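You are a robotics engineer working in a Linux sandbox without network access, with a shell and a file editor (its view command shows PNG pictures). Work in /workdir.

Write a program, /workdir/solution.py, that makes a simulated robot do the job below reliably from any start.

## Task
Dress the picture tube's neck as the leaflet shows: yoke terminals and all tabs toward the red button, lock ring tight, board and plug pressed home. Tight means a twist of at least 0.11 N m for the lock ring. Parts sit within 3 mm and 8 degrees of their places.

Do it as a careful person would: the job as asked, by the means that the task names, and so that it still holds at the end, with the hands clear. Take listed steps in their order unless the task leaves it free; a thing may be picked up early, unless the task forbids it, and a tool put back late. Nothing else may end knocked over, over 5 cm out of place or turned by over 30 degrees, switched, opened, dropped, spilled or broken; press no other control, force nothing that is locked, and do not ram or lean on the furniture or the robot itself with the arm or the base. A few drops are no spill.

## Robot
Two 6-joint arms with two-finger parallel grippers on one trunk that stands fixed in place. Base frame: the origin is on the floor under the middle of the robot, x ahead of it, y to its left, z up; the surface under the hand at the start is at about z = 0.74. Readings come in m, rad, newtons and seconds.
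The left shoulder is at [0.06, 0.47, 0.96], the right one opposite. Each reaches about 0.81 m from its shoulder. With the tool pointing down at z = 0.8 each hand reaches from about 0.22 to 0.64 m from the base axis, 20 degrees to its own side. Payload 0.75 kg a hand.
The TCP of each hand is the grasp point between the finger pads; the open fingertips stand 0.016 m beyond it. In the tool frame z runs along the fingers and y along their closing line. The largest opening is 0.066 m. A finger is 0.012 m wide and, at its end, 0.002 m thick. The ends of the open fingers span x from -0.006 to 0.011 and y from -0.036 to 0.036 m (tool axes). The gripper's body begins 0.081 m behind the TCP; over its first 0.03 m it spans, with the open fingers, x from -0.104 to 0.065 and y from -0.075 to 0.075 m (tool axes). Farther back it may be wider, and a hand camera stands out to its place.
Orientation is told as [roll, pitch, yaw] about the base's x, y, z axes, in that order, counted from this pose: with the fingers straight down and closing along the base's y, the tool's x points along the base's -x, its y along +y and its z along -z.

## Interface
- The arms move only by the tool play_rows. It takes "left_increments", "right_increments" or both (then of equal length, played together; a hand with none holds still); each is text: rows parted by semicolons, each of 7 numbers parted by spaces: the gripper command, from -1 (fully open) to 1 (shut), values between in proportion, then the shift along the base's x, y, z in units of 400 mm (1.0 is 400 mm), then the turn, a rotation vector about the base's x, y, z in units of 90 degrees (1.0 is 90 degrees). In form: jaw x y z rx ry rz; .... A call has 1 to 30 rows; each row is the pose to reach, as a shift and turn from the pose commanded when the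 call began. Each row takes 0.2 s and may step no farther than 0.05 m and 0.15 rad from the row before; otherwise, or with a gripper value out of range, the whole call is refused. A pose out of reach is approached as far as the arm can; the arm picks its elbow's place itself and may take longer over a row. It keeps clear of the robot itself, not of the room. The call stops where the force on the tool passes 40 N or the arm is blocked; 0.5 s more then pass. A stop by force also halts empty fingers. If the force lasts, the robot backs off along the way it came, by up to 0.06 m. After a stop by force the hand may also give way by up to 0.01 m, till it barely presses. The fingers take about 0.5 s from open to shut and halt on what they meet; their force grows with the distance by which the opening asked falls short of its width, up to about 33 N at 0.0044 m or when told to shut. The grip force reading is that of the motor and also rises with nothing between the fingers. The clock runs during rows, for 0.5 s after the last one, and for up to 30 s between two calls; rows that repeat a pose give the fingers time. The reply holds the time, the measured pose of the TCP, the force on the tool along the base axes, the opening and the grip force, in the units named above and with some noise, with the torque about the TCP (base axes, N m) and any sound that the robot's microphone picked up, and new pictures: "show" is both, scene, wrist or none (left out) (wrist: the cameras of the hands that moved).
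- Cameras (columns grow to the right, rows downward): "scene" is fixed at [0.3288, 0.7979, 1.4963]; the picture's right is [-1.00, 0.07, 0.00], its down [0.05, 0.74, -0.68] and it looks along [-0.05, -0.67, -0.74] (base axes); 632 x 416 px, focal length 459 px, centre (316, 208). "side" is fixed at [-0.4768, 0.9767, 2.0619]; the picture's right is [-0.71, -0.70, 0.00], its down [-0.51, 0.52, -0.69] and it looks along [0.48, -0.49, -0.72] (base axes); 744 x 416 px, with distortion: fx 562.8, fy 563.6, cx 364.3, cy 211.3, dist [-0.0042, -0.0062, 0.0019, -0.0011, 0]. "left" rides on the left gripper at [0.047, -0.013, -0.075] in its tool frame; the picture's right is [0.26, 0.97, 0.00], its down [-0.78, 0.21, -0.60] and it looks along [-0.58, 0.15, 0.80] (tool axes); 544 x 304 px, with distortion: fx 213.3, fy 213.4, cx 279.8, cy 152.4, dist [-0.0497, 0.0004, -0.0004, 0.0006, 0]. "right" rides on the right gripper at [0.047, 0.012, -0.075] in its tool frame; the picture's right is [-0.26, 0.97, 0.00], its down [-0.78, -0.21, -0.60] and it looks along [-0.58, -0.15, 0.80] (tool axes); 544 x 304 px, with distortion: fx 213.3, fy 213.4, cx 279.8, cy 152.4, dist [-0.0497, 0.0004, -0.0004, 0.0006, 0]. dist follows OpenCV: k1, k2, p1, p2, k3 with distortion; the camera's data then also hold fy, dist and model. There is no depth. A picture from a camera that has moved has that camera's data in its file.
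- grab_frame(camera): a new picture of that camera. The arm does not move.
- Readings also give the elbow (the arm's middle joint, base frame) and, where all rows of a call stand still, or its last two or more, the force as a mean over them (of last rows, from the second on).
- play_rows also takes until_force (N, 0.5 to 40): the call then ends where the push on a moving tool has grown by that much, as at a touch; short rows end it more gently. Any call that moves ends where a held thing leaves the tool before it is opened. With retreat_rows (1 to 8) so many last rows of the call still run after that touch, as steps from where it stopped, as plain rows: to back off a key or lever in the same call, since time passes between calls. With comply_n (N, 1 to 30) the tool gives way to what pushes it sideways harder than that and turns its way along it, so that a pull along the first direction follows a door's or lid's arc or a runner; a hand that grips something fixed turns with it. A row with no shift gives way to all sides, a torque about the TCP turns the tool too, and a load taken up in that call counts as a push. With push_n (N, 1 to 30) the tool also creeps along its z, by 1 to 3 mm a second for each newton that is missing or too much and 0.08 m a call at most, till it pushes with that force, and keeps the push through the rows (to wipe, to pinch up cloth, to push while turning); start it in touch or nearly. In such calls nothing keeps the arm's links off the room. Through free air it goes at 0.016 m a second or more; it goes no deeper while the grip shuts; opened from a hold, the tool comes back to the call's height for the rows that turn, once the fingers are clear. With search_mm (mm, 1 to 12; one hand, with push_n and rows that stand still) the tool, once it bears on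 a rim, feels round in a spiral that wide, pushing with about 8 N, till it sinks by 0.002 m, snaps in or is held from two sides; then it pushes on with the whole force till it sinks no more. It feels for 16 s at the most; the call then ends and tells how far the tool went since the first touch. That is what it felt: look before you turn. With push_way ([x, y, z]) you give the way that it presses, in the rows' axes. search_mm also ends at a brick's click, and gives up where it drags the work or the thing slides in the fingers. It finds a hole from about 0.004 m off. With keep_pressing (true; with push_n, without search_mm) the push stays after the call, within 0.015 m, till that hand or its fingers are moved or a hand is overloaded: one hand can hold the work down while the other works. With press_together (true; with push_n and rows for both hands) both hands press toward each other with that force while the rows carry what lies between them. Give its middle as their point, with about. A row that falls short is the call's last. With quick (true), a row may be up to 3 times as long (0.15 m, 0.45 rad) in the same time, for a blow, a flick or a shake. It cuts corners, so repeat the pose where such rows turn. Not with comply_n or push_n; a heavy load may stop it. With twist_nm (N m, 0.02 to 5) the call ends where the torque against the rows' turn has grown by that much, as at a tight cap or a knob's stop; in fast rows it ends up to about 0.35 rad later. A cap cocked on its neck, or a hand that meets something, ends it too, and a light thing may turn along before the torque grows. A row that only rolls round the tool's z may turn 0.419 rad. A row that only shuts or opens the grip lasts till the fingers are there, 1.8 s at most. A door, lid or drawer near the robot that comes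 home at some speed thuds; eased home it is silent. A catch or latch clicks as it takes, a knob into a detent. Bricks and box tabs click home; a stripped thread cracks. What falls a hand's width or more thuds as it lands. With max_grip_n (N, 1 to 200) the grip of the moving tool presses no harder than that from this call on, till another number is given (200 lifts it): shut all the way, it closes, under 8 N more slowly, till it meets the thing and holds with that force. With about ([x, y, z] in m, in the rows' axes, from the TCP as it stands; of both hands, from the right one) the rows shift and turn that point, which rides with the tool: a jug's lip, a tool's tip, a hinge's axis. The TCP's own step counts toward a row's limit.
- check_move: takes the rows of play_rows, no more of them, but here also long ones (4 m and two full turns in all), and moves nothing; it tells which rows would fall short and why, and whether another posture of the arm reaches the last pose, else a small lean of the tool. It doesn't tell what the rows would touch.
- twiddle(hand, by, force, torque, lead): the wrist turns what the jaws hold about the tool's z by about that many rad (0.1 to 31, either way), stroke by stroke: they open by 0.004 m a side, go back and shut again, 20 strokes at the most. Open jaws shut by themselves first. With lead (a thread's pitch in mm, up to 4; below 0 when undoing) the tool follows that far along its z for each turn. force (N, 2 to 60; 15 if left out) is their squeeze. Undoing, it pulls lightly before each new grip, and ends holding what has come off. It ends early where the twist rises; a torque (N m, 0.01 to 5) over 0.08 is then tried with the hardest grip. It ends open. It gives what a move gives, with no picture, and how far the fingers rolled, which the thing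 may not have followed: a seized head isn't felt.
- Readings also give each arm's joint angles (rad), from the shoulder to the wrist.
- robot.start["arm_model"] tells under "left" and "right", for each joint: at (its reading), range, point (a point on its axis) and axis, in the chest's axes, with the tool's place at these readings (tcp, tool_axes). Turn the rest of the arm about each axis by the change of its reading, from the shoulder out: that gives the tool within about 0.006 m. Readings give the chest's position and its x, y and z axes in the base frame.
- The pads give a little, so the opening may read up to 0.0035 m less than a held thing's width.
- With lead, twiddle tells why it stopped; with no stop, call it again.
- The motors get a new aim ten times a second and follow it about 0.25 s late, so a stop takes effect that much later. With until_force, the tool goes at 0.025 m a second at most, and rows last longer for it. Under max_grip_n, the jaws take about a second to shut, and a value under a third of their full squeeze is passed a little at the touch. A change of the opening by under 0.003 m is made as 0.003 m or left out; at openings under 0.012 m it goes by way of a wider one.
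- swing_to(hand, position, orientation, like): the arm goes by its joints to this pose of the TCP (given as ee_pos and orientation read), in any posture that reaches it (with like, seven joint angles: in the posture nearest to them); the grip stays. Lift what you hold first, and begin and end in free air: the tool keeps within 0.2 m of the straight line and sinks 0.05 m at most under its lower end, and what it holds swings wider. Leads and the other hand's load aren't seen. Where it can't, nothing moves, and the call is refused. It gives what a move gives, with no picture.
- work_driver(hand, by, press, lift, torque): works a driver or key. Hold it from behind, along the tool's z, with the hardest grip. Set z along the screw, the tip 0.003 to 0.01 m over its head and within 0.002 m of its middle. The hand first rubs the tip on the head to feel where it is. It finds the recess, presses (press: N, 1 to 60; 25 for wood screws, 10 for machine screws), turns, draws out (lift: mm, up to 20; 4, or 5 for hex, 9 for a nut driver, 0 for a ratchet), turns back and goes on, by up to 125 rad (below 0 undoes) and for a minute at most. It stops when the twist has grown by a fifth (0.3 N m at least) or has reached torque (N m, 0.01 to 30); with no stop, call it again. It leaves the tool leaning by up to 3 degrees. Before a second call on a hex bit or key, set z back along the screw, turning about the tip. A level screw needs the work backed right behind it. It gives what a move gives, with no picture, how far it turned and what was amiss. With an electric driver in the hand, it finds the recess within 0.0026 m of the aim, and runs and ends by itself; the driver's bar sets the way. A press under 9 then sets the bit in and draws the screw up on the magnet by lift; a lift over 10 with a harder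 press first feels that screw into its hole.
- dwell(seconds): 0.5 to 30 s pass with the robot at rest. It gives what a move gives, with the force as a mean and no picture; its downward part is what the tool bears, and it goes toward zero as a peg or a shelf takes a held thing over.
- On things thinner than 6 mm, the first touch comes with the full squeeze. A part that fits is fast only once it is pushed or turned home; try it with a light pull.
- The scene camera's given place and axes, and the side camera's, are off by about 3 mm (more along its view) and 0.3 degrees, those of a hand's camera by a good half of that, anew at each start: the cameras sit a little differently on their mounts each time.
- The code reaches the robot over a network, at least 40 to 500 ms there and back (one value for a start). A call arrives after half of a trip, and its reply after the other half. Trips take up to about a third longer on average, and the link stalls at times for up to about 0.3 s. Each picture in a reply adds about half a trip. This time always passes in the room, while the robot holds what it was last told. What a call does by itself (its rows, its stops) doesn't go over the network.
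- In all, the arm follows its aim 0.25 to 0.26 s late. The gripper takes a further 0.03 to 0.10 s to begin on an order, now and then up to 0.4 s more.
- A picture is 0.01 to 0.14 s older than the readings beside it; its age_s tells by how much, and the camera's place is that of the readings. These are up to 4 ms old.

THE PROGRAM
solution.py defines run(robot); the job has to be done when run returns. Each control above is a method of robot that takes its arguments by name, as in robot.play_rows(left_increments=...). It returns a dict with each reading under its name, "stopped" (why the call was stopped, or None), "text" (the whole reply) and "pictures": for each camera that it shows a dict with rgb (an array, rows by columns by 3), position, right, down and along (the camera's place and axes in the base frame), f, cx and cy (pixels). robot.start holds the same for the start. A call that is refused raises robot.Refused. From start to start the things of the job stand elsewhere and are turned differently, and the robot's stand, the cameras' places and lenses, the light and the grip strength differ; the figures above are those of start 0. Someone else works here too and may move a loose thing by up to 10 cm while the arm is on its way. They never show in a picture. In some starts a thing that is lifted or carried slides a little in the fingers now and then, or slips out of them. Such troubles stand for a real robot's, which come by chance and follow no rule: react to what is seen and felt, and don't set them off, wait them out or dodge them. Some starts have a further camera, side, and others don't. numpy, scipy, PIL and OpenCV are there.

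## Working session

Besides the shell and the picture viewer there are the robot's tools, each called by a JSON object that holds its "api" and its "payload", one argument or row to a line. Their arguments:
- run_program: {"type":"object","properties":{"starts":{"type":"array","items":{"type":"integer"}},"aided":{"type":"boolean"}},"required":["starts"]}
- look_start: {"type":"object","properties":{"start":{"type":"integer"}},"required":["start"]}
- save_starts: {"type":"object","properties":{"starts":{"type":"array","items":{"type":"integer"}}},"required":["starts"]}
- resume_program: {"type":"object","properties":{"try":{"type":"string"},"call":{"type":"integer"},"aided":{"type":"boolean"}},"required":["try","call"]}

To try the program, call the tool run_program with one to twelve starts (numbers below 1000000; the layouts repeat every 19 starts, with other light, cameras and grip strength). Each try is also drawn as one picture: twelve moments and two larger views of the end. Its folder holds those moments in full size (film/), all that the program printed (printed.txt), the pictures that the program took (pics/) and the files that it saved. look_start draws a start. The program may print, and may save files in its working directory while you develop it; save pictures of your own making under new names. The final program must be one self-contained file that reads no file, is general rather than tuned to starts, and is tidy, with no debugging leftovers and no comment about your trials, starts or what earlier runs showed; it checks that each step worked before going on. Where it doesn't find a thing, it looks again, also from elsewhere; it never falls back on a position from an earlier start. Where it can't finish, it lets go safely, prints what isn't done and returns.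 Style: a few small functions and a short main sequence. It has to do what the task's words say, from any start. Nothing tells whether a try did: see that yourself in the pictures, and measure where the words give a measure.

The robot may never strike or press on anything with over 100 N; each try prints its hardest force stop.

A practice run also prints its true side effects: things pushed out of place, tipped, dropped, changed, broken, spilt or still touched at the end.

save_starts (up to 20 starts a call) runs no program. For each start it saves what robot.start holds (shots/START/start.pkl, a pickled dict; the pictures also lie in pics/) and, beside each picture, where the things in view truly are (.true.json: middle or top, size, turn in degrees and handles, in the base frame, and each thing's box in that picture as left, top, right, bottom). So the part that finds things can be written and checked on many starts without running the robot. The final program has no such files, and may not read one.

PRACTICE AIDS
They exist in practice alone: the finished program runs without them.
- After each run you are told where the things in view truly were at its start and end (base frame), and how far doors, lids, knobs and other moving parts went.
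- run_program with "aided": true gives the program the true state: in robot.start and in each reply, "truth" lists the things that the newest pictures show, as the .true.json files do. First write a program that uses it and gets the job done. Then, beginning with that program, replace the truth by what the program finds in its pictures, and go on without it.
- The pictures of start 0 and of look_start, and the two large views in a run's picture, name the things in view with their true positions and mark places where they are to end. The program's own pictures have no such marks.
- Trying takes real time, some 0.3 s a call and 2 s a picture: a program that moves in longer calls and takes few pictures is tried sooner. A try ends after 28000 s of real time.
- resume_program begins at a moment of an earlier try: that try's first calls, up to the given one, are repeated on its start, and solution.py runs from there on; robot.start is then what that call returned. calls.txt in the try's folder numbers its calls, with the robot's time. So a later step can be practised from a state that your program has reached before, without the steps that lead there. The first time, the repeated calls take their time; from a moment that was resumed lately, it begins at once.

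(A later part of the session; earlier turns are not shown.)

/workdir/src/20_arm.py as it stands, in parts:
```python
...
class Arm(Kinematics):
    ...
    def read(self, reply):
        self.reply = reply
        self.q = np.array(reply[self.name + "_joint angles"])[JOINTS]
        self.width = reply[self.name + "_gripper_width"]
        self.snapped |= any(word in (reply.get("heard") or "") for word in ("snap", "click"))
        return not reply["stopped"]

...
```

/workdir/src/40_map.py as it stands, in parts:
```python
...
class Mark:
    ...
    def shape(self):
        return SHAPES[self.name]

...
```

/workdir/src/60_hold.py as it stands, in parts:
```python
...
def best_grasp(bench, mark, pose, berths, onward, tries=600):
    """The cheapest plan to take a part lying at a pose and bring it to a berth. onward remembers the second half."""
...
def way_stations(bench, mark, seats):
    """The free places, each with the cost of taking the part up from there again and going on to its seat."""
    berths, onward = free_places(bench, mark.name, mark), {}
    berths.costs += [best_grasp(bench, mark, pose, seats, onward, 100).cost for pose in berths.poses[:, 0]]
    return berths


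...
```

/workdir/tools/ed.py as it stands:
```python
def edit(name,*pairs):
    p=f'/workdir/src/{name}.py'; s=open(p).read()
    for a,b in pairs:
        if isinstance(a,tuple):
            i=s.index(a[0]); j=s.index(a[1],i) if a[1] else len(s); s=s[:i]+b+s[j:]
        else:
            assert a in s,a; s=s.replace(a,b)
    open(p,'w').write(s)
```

```bash
cd /workdir && cat src/65_seat.py src/70_finish.py; cat dev/r2.py dev/rec.py tools/p2.py tools/build.sh
```

```text
# ---------------------------------------------------------------- putting things on the neck

# How far above its seat a part comes to rest before it is screwed or pressed home.
STANDS_PROUD = {"lock ring": 6 * MM, "board": 1.5 * MM, "plug": 2.5 * MM}
SEATED = np.array([0.5 * MM, 0.5 * MM, 5 * MM, DEG, DEG, 0.5])
STACKED = SEATED * [1, 1, 0.1, 1, 1, 1]


def seat_for(bench, name):
    """Where the next part belongs: on the neck's axis, turned like the tube, on top of those before it."""
    heights = {"board": 174 * MM, "plug": 199 * MM}
    below = sum(38 * MM if mark.name == "yoke" else mark.shape.height for mark in bench.stack[1:])
    return bench.tube.pose @ frame(heights.get(name, 70 * MM + below) * Z)


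def seats_for(bench, name):
    """The seat and the poses that are as good, given the part's symmetry; they are reached from above the whole stack."""
    seat, shape = seat_for(bench, name), SHAPES[name]
    room = 25 * MM if name == "cushion" else 12 * MM
    return Berths(seat @ twins(name)[None], np.zeros(1), bench.top + room - seat[2, 3] - shape.points[:, 2].min())


def mouth_height(bench, name):
    """How far above its seat a part meets what it has to fit on."""
    travels = {"cushion": 104 * MM, "yoke": 98 * MM, "board": 11.5 * MM, "plug": 8 * MM}
    return travels.get(name) or bench.stack[2].pose[2, 3] + SHAPES["yoke"].height - seat_for(bench, name)[2, 3]


def line_up(bench, arm, target, within, look):
    """Bring the held part to a pose by the tube, looking at both. Tells how far the tube is from its mapped place."""
    shift = np.zeros(3)
    for attempt in range(4):
        arm.settle(shifted(target(), shift) @ inverse(arm.grip), within)
        shift = bench.stack_shift(look(bench, arm))
        miss = offset(shifted(target(), shift), arm.pose @ arm.grip)
        print("   miss", miss * [1e3, 1e3, 1e3, 57, 57, 57], "shift", shift * 1e3)  # dev
        if length(miss[:2]) < within * (1 + attempt / 3) and abs(miss[2]) < 1.5 * MM and length(miss[3:]) < 2 * DEG:
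            break
    return shift


def enter(bench, arm, above, clear):
    """Start the held part on what it fits on. Where it catches, draw back and aim again, at last nearer and farther."""
    mouth, first = mouth_height(bench, arm.held), arm.grip
    depth, enough, sway = np.array((5, 1.7, 1) if arm.held == "plug" else (6.5, 4, 1.5)) * MM
    for aside in np.outer([0, 0, 2, -2], unit(np.cross(arm.pose[:3, 1], Z))) * MM:
        shift = aside + line_up(bench, arm, lambda: shifted(above(mouth + 2 * MM), aside), 0.9 * MM, glance)
        arm.wiggle(shifted(above(mouth - depth), shift) @ inverse(arm.grip), sway)
        view = glance(bench, arm)
        share, grip = grip_seen(bench, view, SLIP * [0.3, 0.3, 0.3, 0.5, 1, 1], (3, 2))
        miss = offset(shifted(above(mouth), bench.stack_shift(view)), arm.pose @ steadied(arm, grip))
        print("   entered", miss * [1e3, 1e3, 1e3, 57, 57, 57], "share", round(share, 2), "tipped %.1f" % (gap(grip, arm.grip)[1] / DEG), arm.reply[arm.name + "_force"])  # dev
        if share > 0.35 and miss[2] < -enough and length(miss[3:5]) < 7 * DEG:
            return shift
        arm.go(shifted(arm.pose, (clear - mouth + 7 * MM) * Z), 3 * MM)
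        feel_grip(bench, arm)
        if gap(first, arm.grip)[1] > 6 * DEG:
            break
    raise BadGrip(f"the {arm.held} does not go on")


def press(arm, most):
    """Press straight down, harder and harder, till a part is heard to snap in."""
    place = arm.pose
    q = arm.near(shifted(place, -2 * MM * Z))
    for newtons in range(8, most + 1, 4):
        if arm.snapped or gap(arm.pose, place)[0] > 8 * MM or not arm.play([arm.pressing(q, newtons)] * 4):
            break
        print("   press", newtons, arm.reply[arm.name + "_force"], (spot(arm.pose) - spot(place)) * 1e3, arm.snapped)  # dev
    arm.play([arm.aims(arm.q, 0)] * 2)


def thread_on(bench, arm):
    """Lower the held part on to the neck, let go of it there and see that it sits right."""
    name, arm.snapped = arm.held, False
    seats = seats_for(bench, name)
    seat = carry_to(bench, arm, seats)
    spin, clear = inverse(seats.poses[0, 0]) @ seat, seats.rise - 6 * MM

    def above(height):
        return shifted(seat_for(bench, name) @ spin, height * Z)

    shift = line_up(bench, arm, lambda: above(clear), 1.5 * MM, feel_grip)
    if name != "cushion":
        shift = enter(bench, arm, above, clear)
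    if name != "plug":
        end = above(max(1.5 * MM + overhang(arm), 0.5 * MM, STANDS_PROUD.get(name, 0)))
        arm.go(shifted(end, shift) @ inverse(arm.grip), 4 * MM)
        print("   down", offset(end, arm.pose @ arm.grip) * [1e3, 1e3, 1e3, 57, 57, 57], "%.1f" % (overhang(arm) * 1e3), arm.reply[arm.name + "_force"])  # dev
    if name in PUSH_FITS:
        press(arm, 28)
    let_go(arm)
    home = name in PUSH_FITS and arm.snapped
    mark = bench.add(bench.stack, name, above(0 if home else STANDS_PROUD.get(name, 0)), SEATED)
    mark.home = home
    arm.go(shifted(arm.pose, 15 * MM * Z))
    view = glance(bench, arm)
    withdraw(bench, arm)
    glance(bench, arm)
    if not home:
        confirm(bench, mark, view)


def shoulder_covered(bench, view):
    """The cushion does not stand out from the dark funnel, but it hides the tube's light shoulder."""
    tube = inverse(view.pose) @ bench.tube.pose
    points = apply(tube, Pipe.circle(24 * MM, 73 * MM, 2 * MM))
    rgb, seen = view.sample(view.project(points)[None])
    rgb = rgb[0, seen[0] & (cast(points, [(SHAPES["tube"], tube)])[0] > 1)]
    print("   shoulder", len(rgb), likeness(rgb, "glass").mean())  # dev
    return len(rgb) > 25 and likeness(rgb, "glass").mean() < 0.2


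def sits_right(bench, mark, view):
    """Whether the uppermost part is seen at its seat. A sighting beside the seat is not carried over to the next look."""
    if mark.name == "cushion":
        return view and shoulder_covered(bench, view)
    period = 2 * np.pi if mark.name == "board" else mark.shape.period
    spin = wrap(heading(mark.pose) - heading(bench.tube.pose), period) if period else 0
    miss = spot(mark.pose - mark.expected)
    print("   seated", miss * 1e3, "tilt %.1f spin %.1f" % (slant(mark.pose) / DEG, spin / DEG), np.array([s.share for s in mark.sightings]))  # dev
    if length(miss) > 2.8 * MM:
        mark.reset(mark.expected)
    return mark.sightings and abs(spin) < 4.5 * DEG


def confirm(bench, mark, view=None):
    """See that the uppermost part sits right, if need be from other sides. If it does not, it counts as loose."""
    sides = [(0.7, 35), (-0.7, 55), (1.6, 55), (-1.6, 35), (0, 65)]
    while not sits_right(bench, mark, view):
        if not sides:
            bench.loose.append(bench.stack.pop())
            raise Trouble(f"the {mark.name} is not seen to sit right")
        side, slope = sides.pop(0)
        view = inspect(bench, mark.middle, 0.14, heading(bench.tube.pose) + side, slope * DEG)
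    mark.spread = SEATED if mark.name in STANDS_PROUD else STACKED


def plan_for(bench, name):
    """The best plan to take a part of this kind, and the way stations if it has to be laid down in between."""
    seats, onward = seats_for(bench, name), {}
    marks = [mark for mark in bench.loose if mark.name == name]
    marks = [mark for mark in marks if bench.on_neck(mark.pose)] or marks
    plan = min((best_grasp(bench, mark, mark.pose, seats, onward) for mark in marks), key=lambda plan: plan.cost)
    stations = None
    for mark in marks if plan.cost > 2 else ():
        berths = way_stations(bench, mark, seats)
        ferry = best_grasp(bench, mark, mark.pose, berths, {})
        print("   direct", plan.cost, "ferry", ferry.cost, len(berths.poses), time.process_time())  # dev
        if ferry.cost + 1 < plan.cost:
            plan, stations = ferry, berths
    return plan, stations


def fetch(bench, name):
    """Take a part of this kind in a way that lets it be fitted, and tell which arm has it."""
    for _ in range(3):
        for mark in [mark for mark in bench.loose if mark.name == name]:
            if bench.setbacks or not mark.examined and (name in ("board", "plug") or mark.spread is LOOSE):
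                examine(bench, mark)
        mind_tall(bench)
        if name in bench.missing():
            search(bench, name, bench.last_seen)
            if name in bench.missing():
                raise Lost(f"the {name} is nowhere to be seen")
            continue
        plan, stations = plan_for(bench, name)
        if not plan.arm:
            raise Trouble(f"no way is found to bring the {name} to the neck")
        take(bench, plan)
        if not stations:
            return plan.arm
        mind_tall(bench)
        put_down(bench, plan.arm, stations)
    raise Trouble(f"the {name} is not to be had")


# ---------------------------------------------------------------- screwing down and pressing home

PRESS = 15  # newtons on the lock ring; the yoke then turns along only at about twice the twist that is asked for
WIDE = 0.054


def plumb(bench, point, height):
    """The tool pose with a point of it on the neck's axis: fingers straight down, camera on the button's side."""
    return bench.tube.pose @ frame((height - bench.tube.pose[2, 3]) * Z, hand_axes(np.pi)) @ frame(-point)


def come_down(bench, point, height, opening):
    """Bring the better placed hand down the neck's axis. Tells which it is and its pose there."""
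    over = plumb(bench, point, bench.top + 25 * MM)
    arm = min(bench.arms, key=lambda arm: (awkwardness(arm, arm.joints_for(over)), length(arm.shoulder - spot(over))))
    arm.open_to(opening)
    travel(bench, arm, arm.joints_for(over))
    for level in (bench.top + 8 * MM, height):
        shift = bench.stack_shift(glance(bench, arm))
        arm.settle(goal := shifted(plumb(bench, point, level), shift))
    return arm, goal


def stroke(arm, place, angle, newtons, **options):
    """Grip the lock ring and turn it clockwise, pressing on it. Tells whether the turn went all the way."""
    arm.roll(-arm.side * angle / 2)
    arm.settle(arm.tool_at(np.append(arm.near(place)[:5], arm.q[5])))
    arm.open_to(0)
    if abs(arm.width - 0.041) > 3 * MM:
        arm.open_to(WIDE)
        raise Trouble("the fingers did not close on the lock ring")
    path = np.linspace(arm.q, arm.q + arm.side * angle * np.eye(6)[5], 3 + int(abs(angle) / 0.13))
    arm.play([arm.pressing(path[0], newtons)] * 3)
    done = arm.play([arm.pressing(q, newtons) for q in (*path, path[-1])], **options)
    print("   stroke %.0f" % (angle / DEG), done, "rolled %.0f" % (arm.side * (arm.q[5] - path[0, 5]) / DEG), arm.reply[arm.name + "_force"], arm.reply[arm.name + "_ft_torque"], arm.width, "tip %.1f" % (spot(arm.pose @ frame(FINGERTIP))[2] * 1e3))  # dev
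    arm.play([arm.aims(arm.q, 0)] * 2)
    arm.open_to(WIDE)
    return done


def tab_angles(bench):
    """How far the terminals and each tab stand clockwise from the red button."""
    return np.array([wrap(heading(bench.tube.pose) - heading(mark.pose)) for mark in bench.stack
                     if mark.name in ("yoke", *MAGNETS)])


def follow_tabs(bench, arm, place):
    """Find the uppermost tab and tell how far it has gone clockwise. All under it is taken to have gone along."""
    top, angles = bench.stack[-2], np.arange(-180, 180) * DEG
    for side in (0, 2.1, -2.1):
        arm.roll(wrap(arm.joints_for(place @ upright(0 * Z, side + tab_angles(bench)[-1]))[5]))
        view = arm.look()
        points = apply(inverse(view.pose) @ top.pose, turn(Z, angles) @ (np.array([29, 0, 3]) * MM))
        rgb, seen = view.sample(view.project(points)[None])
        scores = ndimage.uniform_filter1d((likeness(rgb, "yellow") * seen)[0], 21, mode="wrap")
        pose = top.pose @ upright(0 * Z, angles[scores.argmax()])
        if scores.max() > 0.6 and (sighting := bench.measure(view, top.name, pose, bench.scenery(view, top), True)):
            angle = wrap(heading(view.pose @ sighting.pose) - heading(top.pose))
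            print("   tabs", side, round(scores.max(), 2), angles[scores.argmax()] / DEG, round(angle / DEG, 1), round(sighting.share, 2))  # dev
            for mark in bench.stack[2:]:
                mark.reset(mark.pose @ upright(0 * Z, angle))
            return -angle
    raise Trouble("the tabs are not to be seen")


def screw_down(bench, arm, place):
    """Turn the lock ring till it is so tight that it takes the tabs along, against the friction of the press."""
    free = True
    for _ in range(24):
        free = stroke(arm, place, 2.9, PRESS, twist_nm=0.15) if free else stroke(arm, place, 16 * DEG, PRESS)
        if follow_tabs(bench, arm, place) > 7 * DEG:
            return
    raise Trouble("the lock ring does not get tight")


def true_up(bench, arm, place):
    """Turn the locked parts back with no press, then forward to the button in a last tightening stroke."""
    def error():
        return (tab_angles(bench).max() + tab_angles(bench).min()) / 2

    for _ in range(12):
        if error() > -7 * DEG:
            stroke(arm, place, max(-error() - 13 * DEG, -2.9), 0)
            follow_tabs(bench, arm, place)
        else:
            stroke(arm, place, min(2 * DEG - error(), 2.9), PRESS)
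            if follow_tabs(bench, arm, place) > 4 * DEG and abs(error()) < 1.6 * DEG:
                return
    raise Trouble("the tabs do not come to the red button")


def tighten(bench, mark):
    """Screw the lock ring tight and leave the terminals and tabs toward the red button."""
    seat = bench.stack[-2].expected[2, 3] + bench.stack[-2].shape.height
    for attempt in range(3):
        arm, place = come_down(bench, FINGERTIP * Z, seat + 5.5 * MM, WIDE)
        if attempt == 0:
            screw_down(bench, arm, place)
        true_up(bench, arm, place)
        mark.reset(frame([*mark.pose[:2, 3], seat], mark.pose[:3, :3]))
        withdraw(bench, arm)
        for side in (-0.5, 0.5):
            inspect(bench, spot(bench.tube.pose) + 0.13 * Z, 0.15, heading(bench.tube.pose) + side, 30 * DEG, wholly=True)
        print("   tight", (mark.pose[2, 3] - seat) * 1e3, tab_angles(bench) / DEG, [len(m.sightings) for m in bench.stack])  # dev
        if abs(tab_angles(bench).max() + tab_angles(bench).min()) < 4 * DEG:
            break
    if mark.pose[2, 3] > seat + 2 * MM:
        raise Trouble("the lock ring is tight before it is down")


def press_home(bench, mark):
    """Press the board or the plug down with shut fingertips till it snaps in."""
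    arm, _ = come_down(bench, FINGERTIP, bench.top + 1.5 * MM, 0)
    arm.snapped = False
    press(arm, 44)
    mark.home = arm.snapped
    mark.reset(seat_for(bench, mark.name) @ upright(0 * Z, heading(mark.pose) - heading(bench.tube.pose)))
    withdraw(bench, arm)
    for side in () if mark.home else (-0.7, 0.7, 1.6):
        inspect(bench, mark.middle, 0.14, heading(bench.tube.pose) + side, 25 * DEG)
    if not mark.home and not (mark.sightings and mark.pose[2, 3] < mark.expected[2, 3] + 0.8 * MM):
        raise Trouble(f"the {mark.name} does not go home")


# ---------------------------------------------------------------- the job

FINISH = {"lock ring": tighten, "board": press_home, "plug": press_home}


def recover(bench):
    """Get the hands into free air. A part that has slipped out over the neck may have dropped to its seat."""
    for arm in bench.arms:
        name, place = arm.held, arm.pose @ arm.grip
        if arm.width < 3 * MM:
            arm.held = None
        for height in (0.05, 0.08, 0.1) if bench.stack else ():
            if arm.pose[2, 3] < MAT + height or clearance(bench, arm, arm.q, arm.width) < 12 * MM:
                withdraw(bench, arm)
        if name and not arm.held:
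            bench.last_seen = np.append(place[:2, 3], MAT)
            if bench.on_neck(place):
                seat = shifted(seat_for(bench, name), STANDS_PROUD.get(name, 0) * Z)
                confirm(bench, bench.add(bench.stack, name, seat, SEATED))


def place_part(bench, name):
    """Get a part of this kind to its seat, from wherever it is now."""
    arm = next((arm for arm in bench.arms if arm.held), None) or fetch(bench, name)
    try:
        thread_on(bench, arm)
    except BadGrip:
        lay_aside(bench, arm)
        raise


def fit_part(bench, index):
    """Fit the part with this place in the order. After a setback, take stock and try again."""
    name = ORDER[index]
    for bench.setbacks in range(10):
        try:
            recover(bench)
            if len(bench.stack) < index + 2:
                place_part(bench, name)
            if name in FINISH and not bench.stack[-1].home:
                FINISH[name](bench, bench.stack[-1])
            return
        except Trouble as trouble:
            print(f"Setback: {trouble}.")
    raise Trouble(f"the {name} could not be fitted")


def stand_clear(bench):
    """Lay down what the hands still hold, and take them away."""
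    for step in (recover, lay_down_all, park):
        try:
            step(bench)
        except Trouble as trouble:
            print(f"While standing clear: {trouble}.")


def lay_down_all(bench):
    for arm in bench.arms:
        if arm.held:
            lay_aside(bench, arm)


def run(robot):
    bench, fitted = Bench(robot), 0
    try:
        survey(bench)
        for fitted in range(len(ORDER)):
            fit_part(bench, fitted)
        print("The neck is dressed.")
    except (Trouble, Lost) as trouble:
        print(f"Stopped: {trouble}. Not done: {', '.join(ORDER[fitted:])}.")
    stand_clear(bench)

import builtins
def print(*a,**k):
    if 'file' in k: return builtins.print(*a,**k)
    with open('log.txt','a') as f: builtins.print(*a,file=f)
    if a and isinstance(a[0],str) and a[0].startswith(('Setback','Stopped','The neck','While','end')): builtins.print(*a)

def truth_of(bench,keys):
    T=bench.robot.last.get('truth') or []; T=T['things'] if isinstance(T,dict) else T
    return [(t['name'][:4],t['centre'],t['yaw'],t['tilt']) for t in T if any(k in t['name'] for k in keys)]
def run(robot):
    global VERBOSE; VERBOSE=False
    bench,resumed=begin(robot); fitted=0
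    try:
        if not resumed:
            survey(bench)
            print('survey cpu %.0f'%time.process_time(),bench.missing(),spot(bench.tube.pose)*1e3)
        for fitted in range(getattr(bench,'index',0),len(ORDER)):
            bench.index=fitted; checkpoint(bench,ORDER[fitted]); fit_part(bench,fitted)
        print("The neck is dressed.")
    except (Trouble,Lost) as trouble:
        print(f"Stopped: {trouble}. Not done: {', '.join(ORDER[fitted:])}.")
    except Overtime: print('end: overtime at',ORDER[fitted],bench.robot.n); return
    stand_clear(bench)
    print('end cpu %.0f clock %.0f calls %d wall %.0f'%(time.process_time(),bench.arms[0].reply['clock'],bench.robot.n,time.time()-bench.robot.t0))

import pickle,time,os,sys
np.set_printoptions(precision=2,suppress=True,linewidth=200)
LIMIT=3000; CALLS=1500
class Overtime(Exception): pass
class Recorder:
    def __init__(s,robot):
        s.t0=time.time(); s.n0=0
        s.robot=robot; s.start=robot.start; s.Refused=robot.Refused; s.f=open('rec.pkl','wb'); s.n=-1; s.truth={}; s.keep('start',{},robot.start)
    def keep(s,name,k,r):
        s.n+=1; s.last=r
        if not isinstance(r,Exception):
            r=dict(r); r['pictures']={c:{**p,'rgb':cv2.imencode('.png',p['rgb'])[1]} for c,p in r.get('pictures',{}).items()}
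        pickle.dump((name,k,r if isinstance(r,dict) else str(r)),s.f); s.f.flush()
    def __getattr__(s,name):
        def call(**k):
            if time.time()-s.t0>LIMIT or s.n-s.n0>CALLS: raise Overtime()
            t=time.time()
            try: r=getattr(s.robot,name)(**k); r['wall']=time.time()-t
            except s.Refused as e: s.keep(name,k,e); print('REFUSED',name,e); raise
            s.keep(name,k,r)
            if r.get('stopped'): print(f'  [{s.n}] STOP',name,r['stopped'])
            for l in r['text'].split('\n'):
                if not l.startswith(('left_','right_','left joints allow','right joints allow','clock','chest','stops so far')) and l.strip() and name!='grab_frame' and l not in str(r.get('stopped')): print(f'  [{s.n}] text:',l[:300])
            return r
        return call

def _globals(): return {id(v):k for k,v in globals().items() if isinstance(v,(type,np.ndarray,Shape))}
def checkpoint(bench,label):
    G=_globals(); rec=bench.robot
    class P(pickle.Pickler):
        def persistent_id(s,o): return '*robot' if o is rec else G.get(id(o))
    with open(f'cp_{rec.n}.pkl','wb') as f: P(f).dump(bench)
    print(f'== checkpoint {rec.n} {label} cpu {time.process_time():.0f}')
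def restore(path,robot):
    class U(pickle.Unpickler):
        def persistent_load(s,k): return robot if k=='*robot' else globals()[k]
    return U(open(path,'rb')).load()
def begin(robot):
    """fresh bench, or the one of the checkpoint named in dev/resume.txt"""
    robot=Recorder(robot)
    if robot.start['clock']<1: return Bench(robot),False
    d,n=open('/workdir/dev/resume.txt').read().split(); robot.n=robot.n0=int(n); open('first.txt','w').write(n); open('from.txt','w').write(d)
    return restore(f'/workdir/runs/{d}/cp_{n}.pkl',robot),True
VERBOSE=True

CENTRE={'cushion':(0,3),'yoke':(2.5,43),'spacer':(0,1.5),'lock ring':(0,6),'board':(0,12.5),'plug':(0,4),'tube':(0,93)}
def true_near(T,name,pose):
    x,z=CENTRE.get(name,(5.5,2)); p=spot(pose@frame((x*MM,0,z*MM)))
    key={'yoke':'yoke','spacer':'spacer','cushion':'cushion','lock ring':'lock','board':'neck board','plug':'plug','tube':'picture tube'}.get(name,'magnet')
    T=[t for t in T if key in t['name']]
    return (p,min(T,key=lambda t:length(np.array(t['centre'])-p))) if T else (p,None)
def log_bias(bench,view):
    T=bench.robot.last.get('truth'); T=T['things'] if isinstance(T,dict) else T; arm=view.arm
    if not T or not arm.held or length(spot(arm.pose)-spot(bench.tube.pose)-.17*Z)>.06: return
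    p0,t0=true_near(T,'tube',bench.tube.pose); p,t=true_near(T,arm.held,arm.pose@arm.grip)
    if t and t0:
        e=(p-p0-bench.stack_shift(view))-(np.array(t['centre'])-t0['centre']); y=unit(arm.pose[:3,1]*[1,1,0]); u=np.cross(y,Z)
        print(bench.robot.n,arm.held.replace(' ','_'),arm.name,*('%.2f'%(v*1e3) for v in (e@u,e@y,e[2])),t['tilt'],'%.1f'%(slant(arm.pose@arm.grip)/DEG),'%.0f'%(180-slant(arm.pose)/DEG),file=open('bias.txt','a'))
_observe=Bench.observe
def _logged(bench,view,*a):
    r=_observe(bench,view,*a)
    if isinstance(bench.robot,Recorder): log_bias(bench,view)
    return r
Bench.observe=_logged
"""plans for every layout, from true poses"""
from lib import *
import lib; lib.VERBOSE=False
def ideal(s):
    class Stub: pass
    r=Stub(); r.start=pickle.load(open(f'/workdir/shots/{s}/start.pkl','rb')); b=Bench(r); b.rough=False
    for n,P in true_poses(s): b.add(b.stack if n=='tube' else b.loose,n,P,FLAT)
    t=[x for x in truth(s) if 'plug' in x['name']][0]
    b.add(b.loose,'plug',upright(t['centre'],(t['yaw']-90)*DEG)@frame(0*Z,turn(Y,t['tilt']*DEG))@frame(-4*MM*Z),FLAT)
    b.fixtures+=[(REST,upright(spot(m.pose),np.pi)) for m in b.loose if m.name in ON_RESTS]+[(SHAPES['holder'],frame(spot(b.tube.pose)+(.08,-.275,0)))]
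    return b
if __name__=='__main__':
  lib.print=lambda *a:None
  for s in map(int,sys.argv[1:]):
    b=ideal(s); txt=f'start {s}:'
    for name in ORDER:
        t=time.time(); plan,st=plan_for(b,name); marks=[m for m in b.loose if m.name==name]
        if plan.cost>1 or st or name=='plug': txt+=f' | {name} {plan.cost:.1f}'+(f' {plan.arm.name[0]} lean {180-slant(plan.grasp.tool)/DEG:.0f}' if plan.arm else '')+(' FERRY' if st else '')+' %.0fs'%(time.time()-t)
        b.loose.remove(plan.mark or marks[0]); b.add(b.stack,name,seat_for(b,name),SEATED)
    print(txt,flush=True)
#!/bin/bash
# build.sh [extra files]: solution.py = src/*.py + extras
cd /workdir; cat src/*.py "$@" > solution.py; python3 -m py_compile solution.py && wc -l solution.py
```

```bash
cd /workdir && python3 - <<'E'
exec(open('tools/ed.py').read())
edit('60_hold',("""    berths.costs += [best_grasp(bench, mark, pose, seats, onward, 100).cost for pose in berths.poses[:, 0]]""",
"""    tries = 100 if mark.shape.period else 600
    berths.costs += [best_grasp(bench, mark, pose, seats, onward, tries).cost for pose in berths.poses[:, 0]]"""))
E
tools/build.sh dev/rec.py dev/r2.py; cd tools; (timeout 550 python3 p2.py 8 9 10 5 18 3 > /tmp/p2a.txt 2>&1 &) ; timeout 550 python3 p2.py 11 14 17 2 13 16; sleep 5; cat /tmp/p2a.txt
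```

```text
2118 solution.py
start 11: | cushion 1.5 l lean 40 3s | blue ring 0.7 r lean 40 FERRY 10s | plug 0.0 r lean 45 0s
start 14: | cushion 1.2 l lean 40 2s | red ring 1.0 r lean 8 FERRY 10s | yellow ring 0.0 r lean 8 FERRY 11s | plug 0.2 r lean 45 FERRY 11s
start 17: | cushion 1.2 l lean 40 2s | red ring 1.0 r lean 8 FERRY 7s | yellow ring 0.0 r lean 8 FERRY 10s | board 1.2 l lean 40 0s | plug 0.1 r lean 53 FERRY 12s
start 2: | blue ring 0.3 r lean 8 FERRY 9s | plug 1.8 r lean 68 1s
start 13: | plug 0.1 r lean 53 0s
start 16: | plug 0.1 r lean 60 0s
start 8: | cushion 1.5 l lean 8 FERRY 9s | plug 0.1 r lean 60 0s
start 9: | cushion 1.6 l lean 0 FERRY 8s | plug 0.5 r lean 83 0s
start 10: | cushion 1.5 l lean 8 FERRY 8s | plug 0.4 r lean 60 0s
start 5: | cushion 2.1 l lean 40 9s | plug 0.0 r lean 53 0s
start 18: | cushion 2.3 l lean 40 8s | plug 2.9 r lean 105 19s
start 3: | cushion 1.3 l lean 40 2s | plug 0.0 r lean 53 0s
```

{"api": "run_program", "payload": {
  "starts": [103,104,105,100,101,107],
  "aided": true
}}

```text
start 103: the program ran to its end; ended at 863 s after 445 calls; force stops 6, the hardest at 51 N; side effects: none; picture: runs/048_start103/film.png
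truly, at the start (base frame, m): rubber cushion middle [0.285, 0.16, 0.759], turned -90.0 degrees; deflection yoke middle [0.384, 0.19, 0.791], turned -45.0 degrees; magnet ring middle [0.365, -0.31, 0.758], turned -90.0 degrees; magnet ring middle [0.29, 0.24, 0.758], turned 90.0 degrees; spacer ring middle [0.37, 0.315, 0.757], turned -90.0 degrees; magnet ring middle [0.28, -0.235, 0.758], turned -90.0 degrees; magnet ring middle [0.28, 0.315, 0.758], turned -90.0 degrees; spacer ring middle [0.285, -0.16, 0.757], turned -90.0 degrees; magnet ring middle [0.29, -0.31, 0.758], turned 90.0 degrees; magnet ring middle [0.365, -0.235, 0.758], turned -90.0 degrees; lock ring middle [0.37, -0.16, 0.754], turned -90.0 degrees; neck board middle [0.455, -0.18, 0.76], turned -90.0 degrees; spark gap plug middle [0.404, -0.335, 0.754], turned 92.0 degrees; picture tube middle [0.375, 0.0, 0.841], turned -90.0 degrees; tube job board middle [0.44, 0.0, 0.752], turned -90.0 degrees; tube leaflet middle [0.601, 0.0, 0.881], turned -90.0 degrees
truly, at the end (base frame, m): rubber cushion middle [0.425, 0.052, 0.788], turned 30.0 degrees; deflection yoke middle [0.384, 0.19, 0.791], turned -45.0 degrees; magnet ring middle [0.365, -0.31, 0.758], turned -90.0 degrees; magnet ring middle [0.29, 0.24, 0.758], turned 90.0 degrees; spacer ring middle [0.37, 0.315, 0.757], turned -90.0 degrees; magnet ring middle [0.28, -0.235, 0.758], turned -90.0 degrees; magnet ring middle [0.28, 0.315, 0.758], turned -90.0 degrees; spacer ring middle [0.285, -0.16, 0.757], turned -90.0 degrees; magnet ring middle [0.29, -0.31, 0.758], turned 90.0 degrees; magnet ring middle [0.365, -0.235, 0.758], turned -90.0 degrees; lock ring middle [0.37, -0.16, 0.754], turned -90.0 degrees; neck board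 middle [0.455, -0.18, 0.76], turned -90.0 degrees; spark gap plug middle [0.404, -0.335, 0.754], turned 92.0 degrees; pocket torch middle [0.285, -0.685, 0.787], turned -86.0 degrees; valve carton middle [0.215, -0.685, 0.778], turned -86.0 degrees
Setback: the cushion has slipped out of the fingers.
Setback: the cushion is not seen to sit right.
Setback: the left arm was stopped: stopped (left hand): the force on the tool passed its limit at 41 N (the readings are from after the stop); the commanded pose is now the measured one.
Setback: the left arm was stopped: stopped (left hand): the force on the tool passed its limit at 40 N (the readings are from after the stop); the commanded pose is now the measured one.
Setback: the left arm was stopped: stopped (left hand): the arm was blocked (hand on something outside); the commanded pose is now the measured one.
Setback: the left arm was stopped: stopped (left hand): the force on the tool passed its limit at 40 N (the readings are from after the stop); the commanded pose is now the measured one.
Setback: the left arm was stopped: stopped (left hand): the force on the tool passed its limit at 40 N (the readings are from after the stop); the commanded pose is now the measured one.
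Setback: the left arm was stopped: stopped (left hand): the arm was blocked; the commanded pose is now the measured one.
Setback: the left arm was stopped: stopped (left hand): the force on the tool passed its limit at 51 N (the readings are from after the stop); the commanded pose is now the measured one.
Setback: the left arm was stopped: stopped (left hand): the force on the tool passed its limit at 40 N (the readings are from after the stop); the commanded pose is now the measured one.
Stopped: the cushion could not be fitted. Not done: cushion, yoke, red ring, red ring, spacer, blue ring, blue ring, spacer, yellow ring, yellow ring, lock ring, board, plug.
end cpu 218 clock 863 calls 445 wall 667

start 104: the program ran to its end; ended at 959 s after 440 calls; force stops 0; side effects: none; picture: runs/048_start104/film.png
truly, at the start (base frame, m): rubber cushion middle [0.285, 0.16, 0.759], turned -90.0 degrees; deflection yoke middle [0.369, 0.166, 0.791], turned 81.0 degrees; magnet ring middle [0.365, -0.31, 0.758], turned -90.0 degrees; magnet ring middle [0.29, 0.24, 0.758], turned 90.0 degrees; spacer ring middle [0.37, 0.315, 0.757], turned -90.0 degrees; magnet ring middle [0.28, -0.235, 0.758], turned -90.0 degrees; magnet ring middle [0.28, 0.315, 0.758], turned -90.0 degrees; spacer ring middle [0.285, -0.16, 0.757], turned -90.0 degrees; magnet ring middle [0.29, -0.31, 0.758], turned 90.0 degrees; magnet ring middle [0.365, -0.235, 0.758], turned -90.0 degrees; lock ring middle [0.257, -0.051, 0.754], turned -167.0 degrees; neck board middle [0.454, -0.212, 0.76], turned 73.0 degrees; spark gap plug middle [0.331, -0.366, 0.751], turned 0.0 degrees; picture tube middle [0.375, 0.0, 0.841], turned -90.0 degrees; tube job board middle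 [0.44, 0.0, 0.752], turned -90.0 degrees; tube leaflet middle [0.601, 0.0, 0.881], turned -90.0 degrees
truly, at the end (base frame, m): rubber cushion middle [0.424, 0.068, 0.785], turned 69.0 degrees; deflection yoke middle [0.369, 0.166, 0.791], turned 81.0 degrees; magnet ring middle [0.365, -0.31, 0.758], turned -90.0 degrees; magnet ring middle [0.29, 0.24, 0.758], turned 90.0 degrees; spacer ring middle [0.37, 0.315, 0.757], turned -90.0 degrees; magnet ring middle [0.28, -0.235, 0.758], turned -90.0 degrees; magnet ring middle [0.28, 0.315, 0.758], turned -90.0 degrees; spacer ring middle [0.285, -0.16, 0.757], turned -90.0 degrees; magnet ring middle [0.29, -0.31, 0.758], turned 90.0 degrees; magnet ring middle [0.365, -0.235, 0.758], turned -90.0 degrees; lock ring middle [0.257, -0.051, 0.754], turned -167.0 degrees; neck board middle [0.454, -0.212, 0.76], turned 73.0 degrees; spark gap plug middle [0.331, -0.366, 0.751], turned 0.0 degrees; pocket torch middle [0.285, -0.685, 0.787], turned -86.0 degrees; valve carton middle [0.215, -0.685, 0.778], turned -86.0 degrees
Setback: the cushion has slipped out of the fingers.
Setback: the cushion is not seen to sit right.
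Stopped: the cushion is nowhere to be seen. Not done: cushion, yoke, red ring, red ring, spacer, blue ring, blue ring, spacer, yellow ring, yellow ring, lock ring, board, plug.
end cpu 208 clock 951 calls 440 wall 677

start 105: the program ran to its end; ended at 1870 s after 993 calls; force stops 0; side effects: none; picture: runs/048_start105/film.png
truly, at the start (base frame, m): rubber cushion middle [0.285, 0.16, 0.759], turned -90.0 degrees; deflection yoke middle [0.375, 0.221, 0.791], turned 67.0 degrees; magnet ring middle [0.365, -0.31, 0.758], turned -90.0 degrees; magnet ring middle [0.29, 0.24, 0.758], turned 90.0 degrees; spacer ring middle [0.37, 0.315, 0.757], turned -90.0 degrees; magnet ring middle [0.28, -0.235, 0.758], turned -90.0 degrees; magnet ring middle [0.28, 0.315, 0.758], turned -90.0 degrees; spacer ring middle [0.285, -0.16, 0.757], turned -90.0 degrees; magnet ring middle [0.29, -0.31, 0.758], turned 90.0 degrees; magnet ring middle [0.365, -0.235, 0.758], turned -90.0 degrees; lock ring middle [0.261, -0.033, 0.754], turned 171.0 degrees; neck board middle [0.455, -0.18, 0.76], turned -90.0 degrees; spark gap plug middle [0.247, -0.367, 0.752], turned 42.0 degrees; picture tube middle [0.375, 0.0, 0.841], turned -90.0 degrees; tube job board middle [0.44, 0.0, 0.752], turned -90.0 degrees; tube leaflet middle [0.601, 0.0, 0.881], turned -90.0 degrees
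truly, at the end (base frame, m): rubber cushion middle [0.375, 0.0, 0.821], turned 137.0 degrees; deflection yoke middle [0.374, 0.002, 0.867], turned -162.0 degrees; magnet ring middle [0.373, 0.004, 0.864], turned -162.0 degrees; magnet ring middle [0.372, 0.004, 0.868], turned -162.0 degrees; spacer ring middle [0.375, -0.001, 0.871], turned -118.0 degrees; magnet ring middle [0.374, 0.004, 0.875], turned -162.0 degrees; magnet ring middle [0.374, 0.004, 0.879], turned -165.0 degrees; spacer ring middle [0.375, 0.0, 0.882], turned 23.0 degrees; magnet ring middle [0.369, -0.001, 0.89], turned -89.0 degrees; magnet ring middle [0.373, 0.005, 0.886], turned -158.0 degrees; lock ring middle [0.375, -0.001, 0.898], turned -136.0 degrees; neck board middle [0.375, 0.0, 0.935], turned -90.0 degrees; spark gap plug middle [0.376, 0.0, 0.956], turned 90.0 degrees; pocket torch middle [0.285, -0.685, 0.787], turned -86.0 degrees; valve carton middle [0.215, -0.685, 0.778], turned -86.0 degrees
Setback: the cushion is not where it was.
Setback: the right arm does not get to its place.
Setback: the right arm does not get to its place.
Setback: the right arm does not get to its place.
Setback: the right arm cannot go straight on from here.
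Setback: the right arm cannot go straight on from here.
Setback: the right arm cannot go straight on from here.
Setback: the right arm cannot go straight on from here.
Setback: the right arm cannot go straight on from here.
Setback: the right arm cannot go straight on from here.
Setback: the right arm cannot go straight on from here.
Stopped: the plug could not be fitted. Not done: plug.
end cpu 296 clock 780 calls 993 wall 1619

start 100: the program ran to its end; ended at 2198 s after 1167 calls; force stops 0; side effects: none; picture: runs/048_start100/film.png
truly, at the start (base frame, m): rubber cushion middle [0.285, 0.16, 0.759], turned -90.0 degrees; deflection yoke middle [0.378, 0.228, 0.791], turned -142.0 degrees; magnet ring middle [0.365, -0.31, 0.758], turned -90.0 degrees; magnet ring middle [0.29, 0.24, 0.758], turned 90.0 degrees; spacer ring middle [0.37, 0.315, 0.757], turned -90.0 degrees; magnet ring middle [0.28, -0.235, 0.758], turned -90.0 degrees; magnet ring middle [0.28, 0.315, 0.758], turned -90.0 degrees; spacer ring middle [0.285, -0.16, 0.757], turned -90.0 degrees; magnet ring middle [0.29, -0.31, 0.758], turned 90.0 degrees; magnet ring middle [0.365, -0.235, 0.758], turned -90.0 degrees; lock ring middle [0.257, -0.042, 0.754], turned -116.0 degrees; neck board middle [0.434, -0.176, 0.76], turned 104.0 degrees; spark gap plug middle [0.341, -0.388, 0.746], turned -11.0 degrees; picture tube middle [0.375, 0.0, 0.841], turned -90.0 degrees; tube job board middle [0.44, 0.0, 0.752], turned -90.0 degrees; tube leaflet middle [0.601, 0.0, 0.881], turned -90.0 degrees
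truly, at the end (base frame, m): rubber cushion middle [0.376, 0.0, 0.821], turned 83.0 degrees; deflection yoke middle [0.373, 0.001, 0.867], turned -88.0 degrees; magnet ring middle [0.37, 0.0, 0.864], turned -88.0 degrees; magnet ring middle [0.371, 0.0, 0.868], turned -88.0 degrees; spacer ring middle [0.376, 0.0, 0.871], turned 19.0 degrees; magnet ring middle [0.37, -0.001, 0.875], turned -88.0 degrees; magnet ring middle [0.37, 0.0, 0.879], turned -88.0 degrees; spacer ring middle [0.376, 0.0, 0.882], turned 92.0 degrees; magnet ring middle [0.37, 0.0, 0.89], turned -89.0 degrees; magnet ring middle [0.371, 0.0, 0.886], turned -89.0 degrees; lock ring middle [0.376, 0.001, 0.898], turned 86.0 degrees; neck board middle [0.375, 0.0, 0.935], turned -89.0 degrees; spark gap plug middle [0.179, -0.006, 0.758], turned 111.0 degrees; pocket torch middle [0.285, -0.685, 0.787], turned -86.0 degrees; valve carton middle [0.215, -0.685, 0.778], turned -86.0 degrees
Setback: the right arm does not get to its place.
Setback: the right arm does not get to its place.
Setback: the right arm does not get to its place.
Setback: the plug does not go on.
Setback: the plug does not go on.
Setback: the right arm does not get to its place.
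Setback: the left arm cannot go straight on from here.
Setback: the left arm cannot go straight on from here.
Setback: the left arm cannot go straight on from here.
Setback: the left arm cannot go straight on from here.
Stopped: the plug could not be fitted. Not done: plug.
end cpu 305 clock 2198 calls 1167 wall 2006

start 101: the program ran to its end; ended at 2612 s after 1374 calls; force stops 0; side effects: none; picture: runs/048_start101/film.png
truly, at the start (base frame, m): rubber cushion middle [0.285, 0.16, 0.759], turned -90.0 degrees; deflection yoke middle [0.446, 0.374, 0.789], turned 120.0 degrees; magnet ring middle [0.365, -0.31, 0.758], turned -90.0 degrees; magnet ring middle [0.29, 0.24, 0.758], turned 90.0 degrees; spacer ring middle [0.37, 0.315, 0.757], turned -90.0 degrees; magnet ring middle [0.28, -0.235, 0.758], turned -90.0 degrees; magnet ring middle [0.28, 0.315, 0.758], turned -90.0 degrees; spacer ring middle [0.285, -0.16, 0.757], turned -90.0 degrees; magnet ring middle [0.29, -0.31, 0.758], turned 90.0 degrees; magnet ring middle [0.365, -0.235, 0.758], turned -90.0 degrees; lock ring middle [0.253, -0.019, 0.754], turned -53.0 degrees; neck board middle [0.458, -0.21, 0.76], turned 41.0 degrees; spark gap plug middle [0.423, -0.344, 0.754], turned -179.0 degrees; picture tube middle [0.375, 0.0, 0.841], turned -90.0 degrees; tube job board middle [0.44, 0.0, 0.752], turned -90.0 degrees; tube leaflet middle [0.601, 0.0, 0.881], turned -90.0 degrees
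truly, at the end (base frame, m): rubber cushion middle [0.376, 0.0, 0.821], turned 26.0 degrees; deflection yoke middle [0.373, 0.0, 0.867], turned -87.0 degrees; magnet ring middle [0.37, 0.0, 0.864], turned -89.0 degrees; magnet ring middle [0.37, 0.0, 0.868], turned -89.0 degrees; spacer ring middle [0.376, 0.0, 0.871], turned 31.0 degrees; magnet ring middle [0.37, 0.0, 0.875], turned -89.0 degrees; magnet ring middle [0.37, -0.001, 0.879], turned -87.0 degrees; spacer ring middle [0.375, -0.001, 0.882], turned 93.0 degrees; magnet ring middle [0.37, -0.001, 0.886], turned -88.0 degrees; magnet ring middle [0.37, -0.002, 0.89], turned -83.0 degrees; lock ring middle [0.375, 0.0, 0.898], turned 109.0 degrees; neck board middle [0.375, 0.0, 0.935], turned -90.0 degrees; spark gap plug middle [0.375, 0.0, 0.951], turned 90.0 degrees; pocket torch middle [0.285, -0.685, 0.787], turned -86.0 degrees; valve carton middle [0.215, -0.685, 0.778], turned -86.0 degrees
Setback: the tabs do not come to the red button.
Setback: the plug does not go on.
The neck is dressed.
end cpu 250 clock 719 calls 1374 wall 2292

start 107: the program ran to its end; ended at 2508 s after 1429 calls; force stops 0; side effects: none; picture: runs/048_start107/film.png
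truly, at the start (base frame, m): rubber cushion middle [0.285, 0.06, 0.759], turned -90.0 degrees; deflection yoke middle [0.424, 0.104, 0.791], turned -83.0 degrees; magnet ring middle [0.365, -0.41, 0.758], turned -90.0 degrees; magnet ring middle [0.29, 0.14, 0.758], turned 90.0 degrees; spacer ring middle [0.37, 0.215, 0.757], turned -90.0 degrees; magnet ring middle [0.28, -0.335, 0.758], turned -90.0 degrees; magnet ring middle [0.28, 0.215, 0.758], turned -90.0 degrees; spacer ring middle [0.285, -0.26, 0.757], turned -90.0 degrees; magnet ring middle [0.29, -0.41, 0.758], turned 90.0 degrees; magnet ring middle [0.365, -0.335, 0.758], turned -90.0 degrees; lock ring middle [0.346, -0.238, 0.754], turned 103.0 degrees; neck board middle [0.432, -0.3, 0.76], turned 95.0 degrees; spark gap plug middle [0.25, -0.363, 0.754], turned -85.0 degrees; picture tube middle [0.375, -0.1, 0.841], turned -90.0 degrees; tube job board middle [0.44, -0.1, 0.752], turned -90.0 degrees; tube leaflet middle [0.601, -0.1, 0.881], turned -90.0 degrees
truly, at the end (base frame, m): rubber cushion middle [0.376, -0.099, 0.821], turned -164.0 degrees; deflection yoke middle [0.373, -0.1, 0.867], turned -89.0 degrees; magnet ring middle [0.371, -0.099, 0.864], turned -93.0 degrees; magnet ring middle [0.371, -0.099, 0.868], turned -93.0 degrees; spacer ring middle [0.376, -0.1, 0.882], turned 176.0 degrees; magnet ring middle [0.371, -0.099, 0.875], turned -96.0 degrees; magnet ring middle [0.371, -0.1, 0.879], turned -93.0 degrees; spacer ring middle [0.376, -0.1, 0.871], turned 85.0 degrees; magnet ring middle [0.37, -0.099, 0.886], turned -94.0 degrees; magnet ring middle [0.37, -0.1, 0.89], turned -92.0 degrees; lock ring middle [0.375, -0.1, 0.898], turned -103.0 degrees; neck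 board middle [0.432, -0.3, 0.76], turned 95.0 degrees; spark gap plug middle [0.25, -0.363, 0.754], turned -85.0 degrees; pocket torch middle [0.285, -0.785, 0.787], turned -86.0 degrees; valve carton middle [0.215, -0.785, 0.778], turned -86.0 degrees
Setback: the tabs are not to be seen.
Setback: the tabs are not to be seen.
Setback: the tabs are not to be seen.
Setback: the tabs are not to be seen.
Setback: the tabs are not to be seen.
Setback: a move of the right arm was refused: row 1 steps farther than a row can; nothing moved.
Setback: the tabs are not to be seen.
Setback: the tabs are not to be seen.
Setback: the tabs do not come to the red button.
Setback: the tabs do not come to the red button.
Stopped: the lock ring could not be fitted. Not done: lock ring, board, plug.
end cpu 160 clock 728 calls 1429 wall 2042
```

```bash
cd /workdir && cat runs/048_start103/log.txt | cut -c1-220 | head -90
```

```text
   found yoke 0.74 [380.7  192.67 748.  ] -140.0000000000156
   found holder 0.81 [ 450.05 -272.92  748.  ] -3.008472598363115e-14
   found cushion 0.62 [280.82 162.4  756.  ] 6.42235642515828e-16
   found spacer 0.61 [ 277.92 -159.58  756.  ] 3.4189836175119444e-16
   found lock ring 0.59 [ 364.21 -160.26  748.  ] 1.2507946580697853e-15
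   found board 0.58 [ 449.61 -179.41  748.  ] 1.7079001850114834e-15
   found spacer 0.57 [365.21 316.93 756.  ] -1.0426133580955336e-14
   found plug 0.41 [ 394.43 -336.14  754.  ] -0.019930635212371435
   examined plug [ 394.87 -335.49  755.44] slant 87 [np.float64(0.93), np.float64(0.95), np.float64(0.77)]
survey cpu 64 [] [369.87   0.68 748.03]
== checkpoint 64 cushion cpu 64
   direct inf ferry 1.5118244705373176 4 73.966428552
cushion left cost 1.51 lean 8 True [ 0.91  0.54  1.87  0.08  0.86 -2.59] cpu 74 104.4
   mark [-0.1  -0.07  0.02  0.37 -0.27 -0.  ] True 0.65
   mark [-0.14 -0.15  0.08 -0.02  0.05 -0.  ] True 0.61
   width 0.0474 0.055 1.4 [-0.46  0.32 -0.58 -0.05 -0.1   0.05]
   cushion [0.61] [ 1.21 -1.21  0.   -0.   -0.    0.  ]
   examined cushion [449.24 221.61 748.36] slant 0 [np.float64(0.83), np.float64(0.91), np.float64(0.89)]
cushion left cost 0.51 lean 40 True [ 0.29  0.69  1.79  1.01  0.82 -2.18] cpu 88 238.8
   mark [ 0.13 -0.18  0.33  0.05 -0.41  0.  ] True 0.69
   mark [ 0.09 -0.18  0.04  0.02 -0.04  0.  ] True 0.71
   width 0.0477 0.055 1.8 [-0.73  1.34 -0.09 -0.32 -0.13 -0.2 ]
   cushion [0.44] [ 2.74  4.11  0.   -0.    0.   -0.  ]
  [125] text: heard: thud
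   cushion [0.] [-0.  0.  0.  0. -0. -0.]
Setback: the cushion has slipped out of the fingers.
   shoulder 64 1.0
   shoulder 44 1.0
   shoulder 60 1.0
   shoulder 64 1.0
   shoulder 51 1.0
Setback: the cushion is not seen to sit right.
   lost yellow ring 0.0
   examined cushion [404.35  12.01 831.19] slant 90 []
   found yellow ring 0.7 [ 279.76 -309.29  756.  ] -5.345423598525998e-15
  [296] STOP swing_to stopped (left hand): the force on the tool passed its limit at 41 N (the readings are from after the stop); the commanded pose is now the measured one
Setback: the left arm was stopped: stopped (left hand): the force on the tool passed its limit at 41 N (the readings are from after the stop); the commanded pose is now the measured one.
  [297] STOP swing_to stopped (left hand): the force on the tool passed its limit at 40 N (the readings are from after the stop); the commanded pose is now the measured one
Setback: the left arm was stopped: stopped (left hand): the force on the tool passed its limit at 40 N (the readings are from after the stop); the commanded pose is now the measured one.
  [298] STOP swing_to stopped (left hand): the arm was blocked (hand on something outside); the commanded pose is now the measured one
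Setback: the left arm was stopped: stopped (left hand): the arm was blocked (hand on something outside); the commanded pose is now the measured one.
  [299] STOP swing_to stopped (left hand): the force on the tool passed its limit at 40 N (the readings are from after the stop); the commanded pose is now the measured one
Setback: the left arm was stopped: stopped (left hand): the force on the tool passed its limit at 40 N (the readings are from after the stop); the commanded pose is now the measured one.
  [300] STOP swing_to stopped (left hand): the force on the tool passed its limit at 40 N (the readings are from after the stop); the commanded pose is now the measured one
Setback: the left arm was stopped: stopped (left hand): the force on the tool passed its limit at 40 N (the readings are from after the stop); the commanded pose is now the measured one.
  [301] STOP swing_to stopped (left hand): the arm was blocked; the commanded pose is now the measured one
Setback: the left arm was stopped: stopped (left hand): the arm was blocked; the commanded pose is now the measured one.
  [442] STOP swing_to stopped (left hand): the force on the tool passed its limit at 51 N (the readings are from after the stop); the commanded pose is now the measured one
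Setback: the left arm was stopped: stopped (left hand): the force on the tool passed its limit at 51 N (the readings are from after the stop); the commanded pose is now the measured one.
  [443] STOP swing_to stopped (left hand): the force on the tool passed its limit at 40 N (the readings are from after the stop); the commanded pose is now the measured one
Setback: the left arm was stopped: stopped (left hand): the force on the tool passed its limit at 40 N (the readings are from after the stop); the commanded pose is now the measured one.
Stopped: the cushion could not be fitted. Not done: cushion, yoke, red ring, red ring, spacer, blue ring, blue ring, spacer, yellow ring, yellow ring, lock ring, board, plug.
end cpu 218 clock 863 calls 445 wall 667
```

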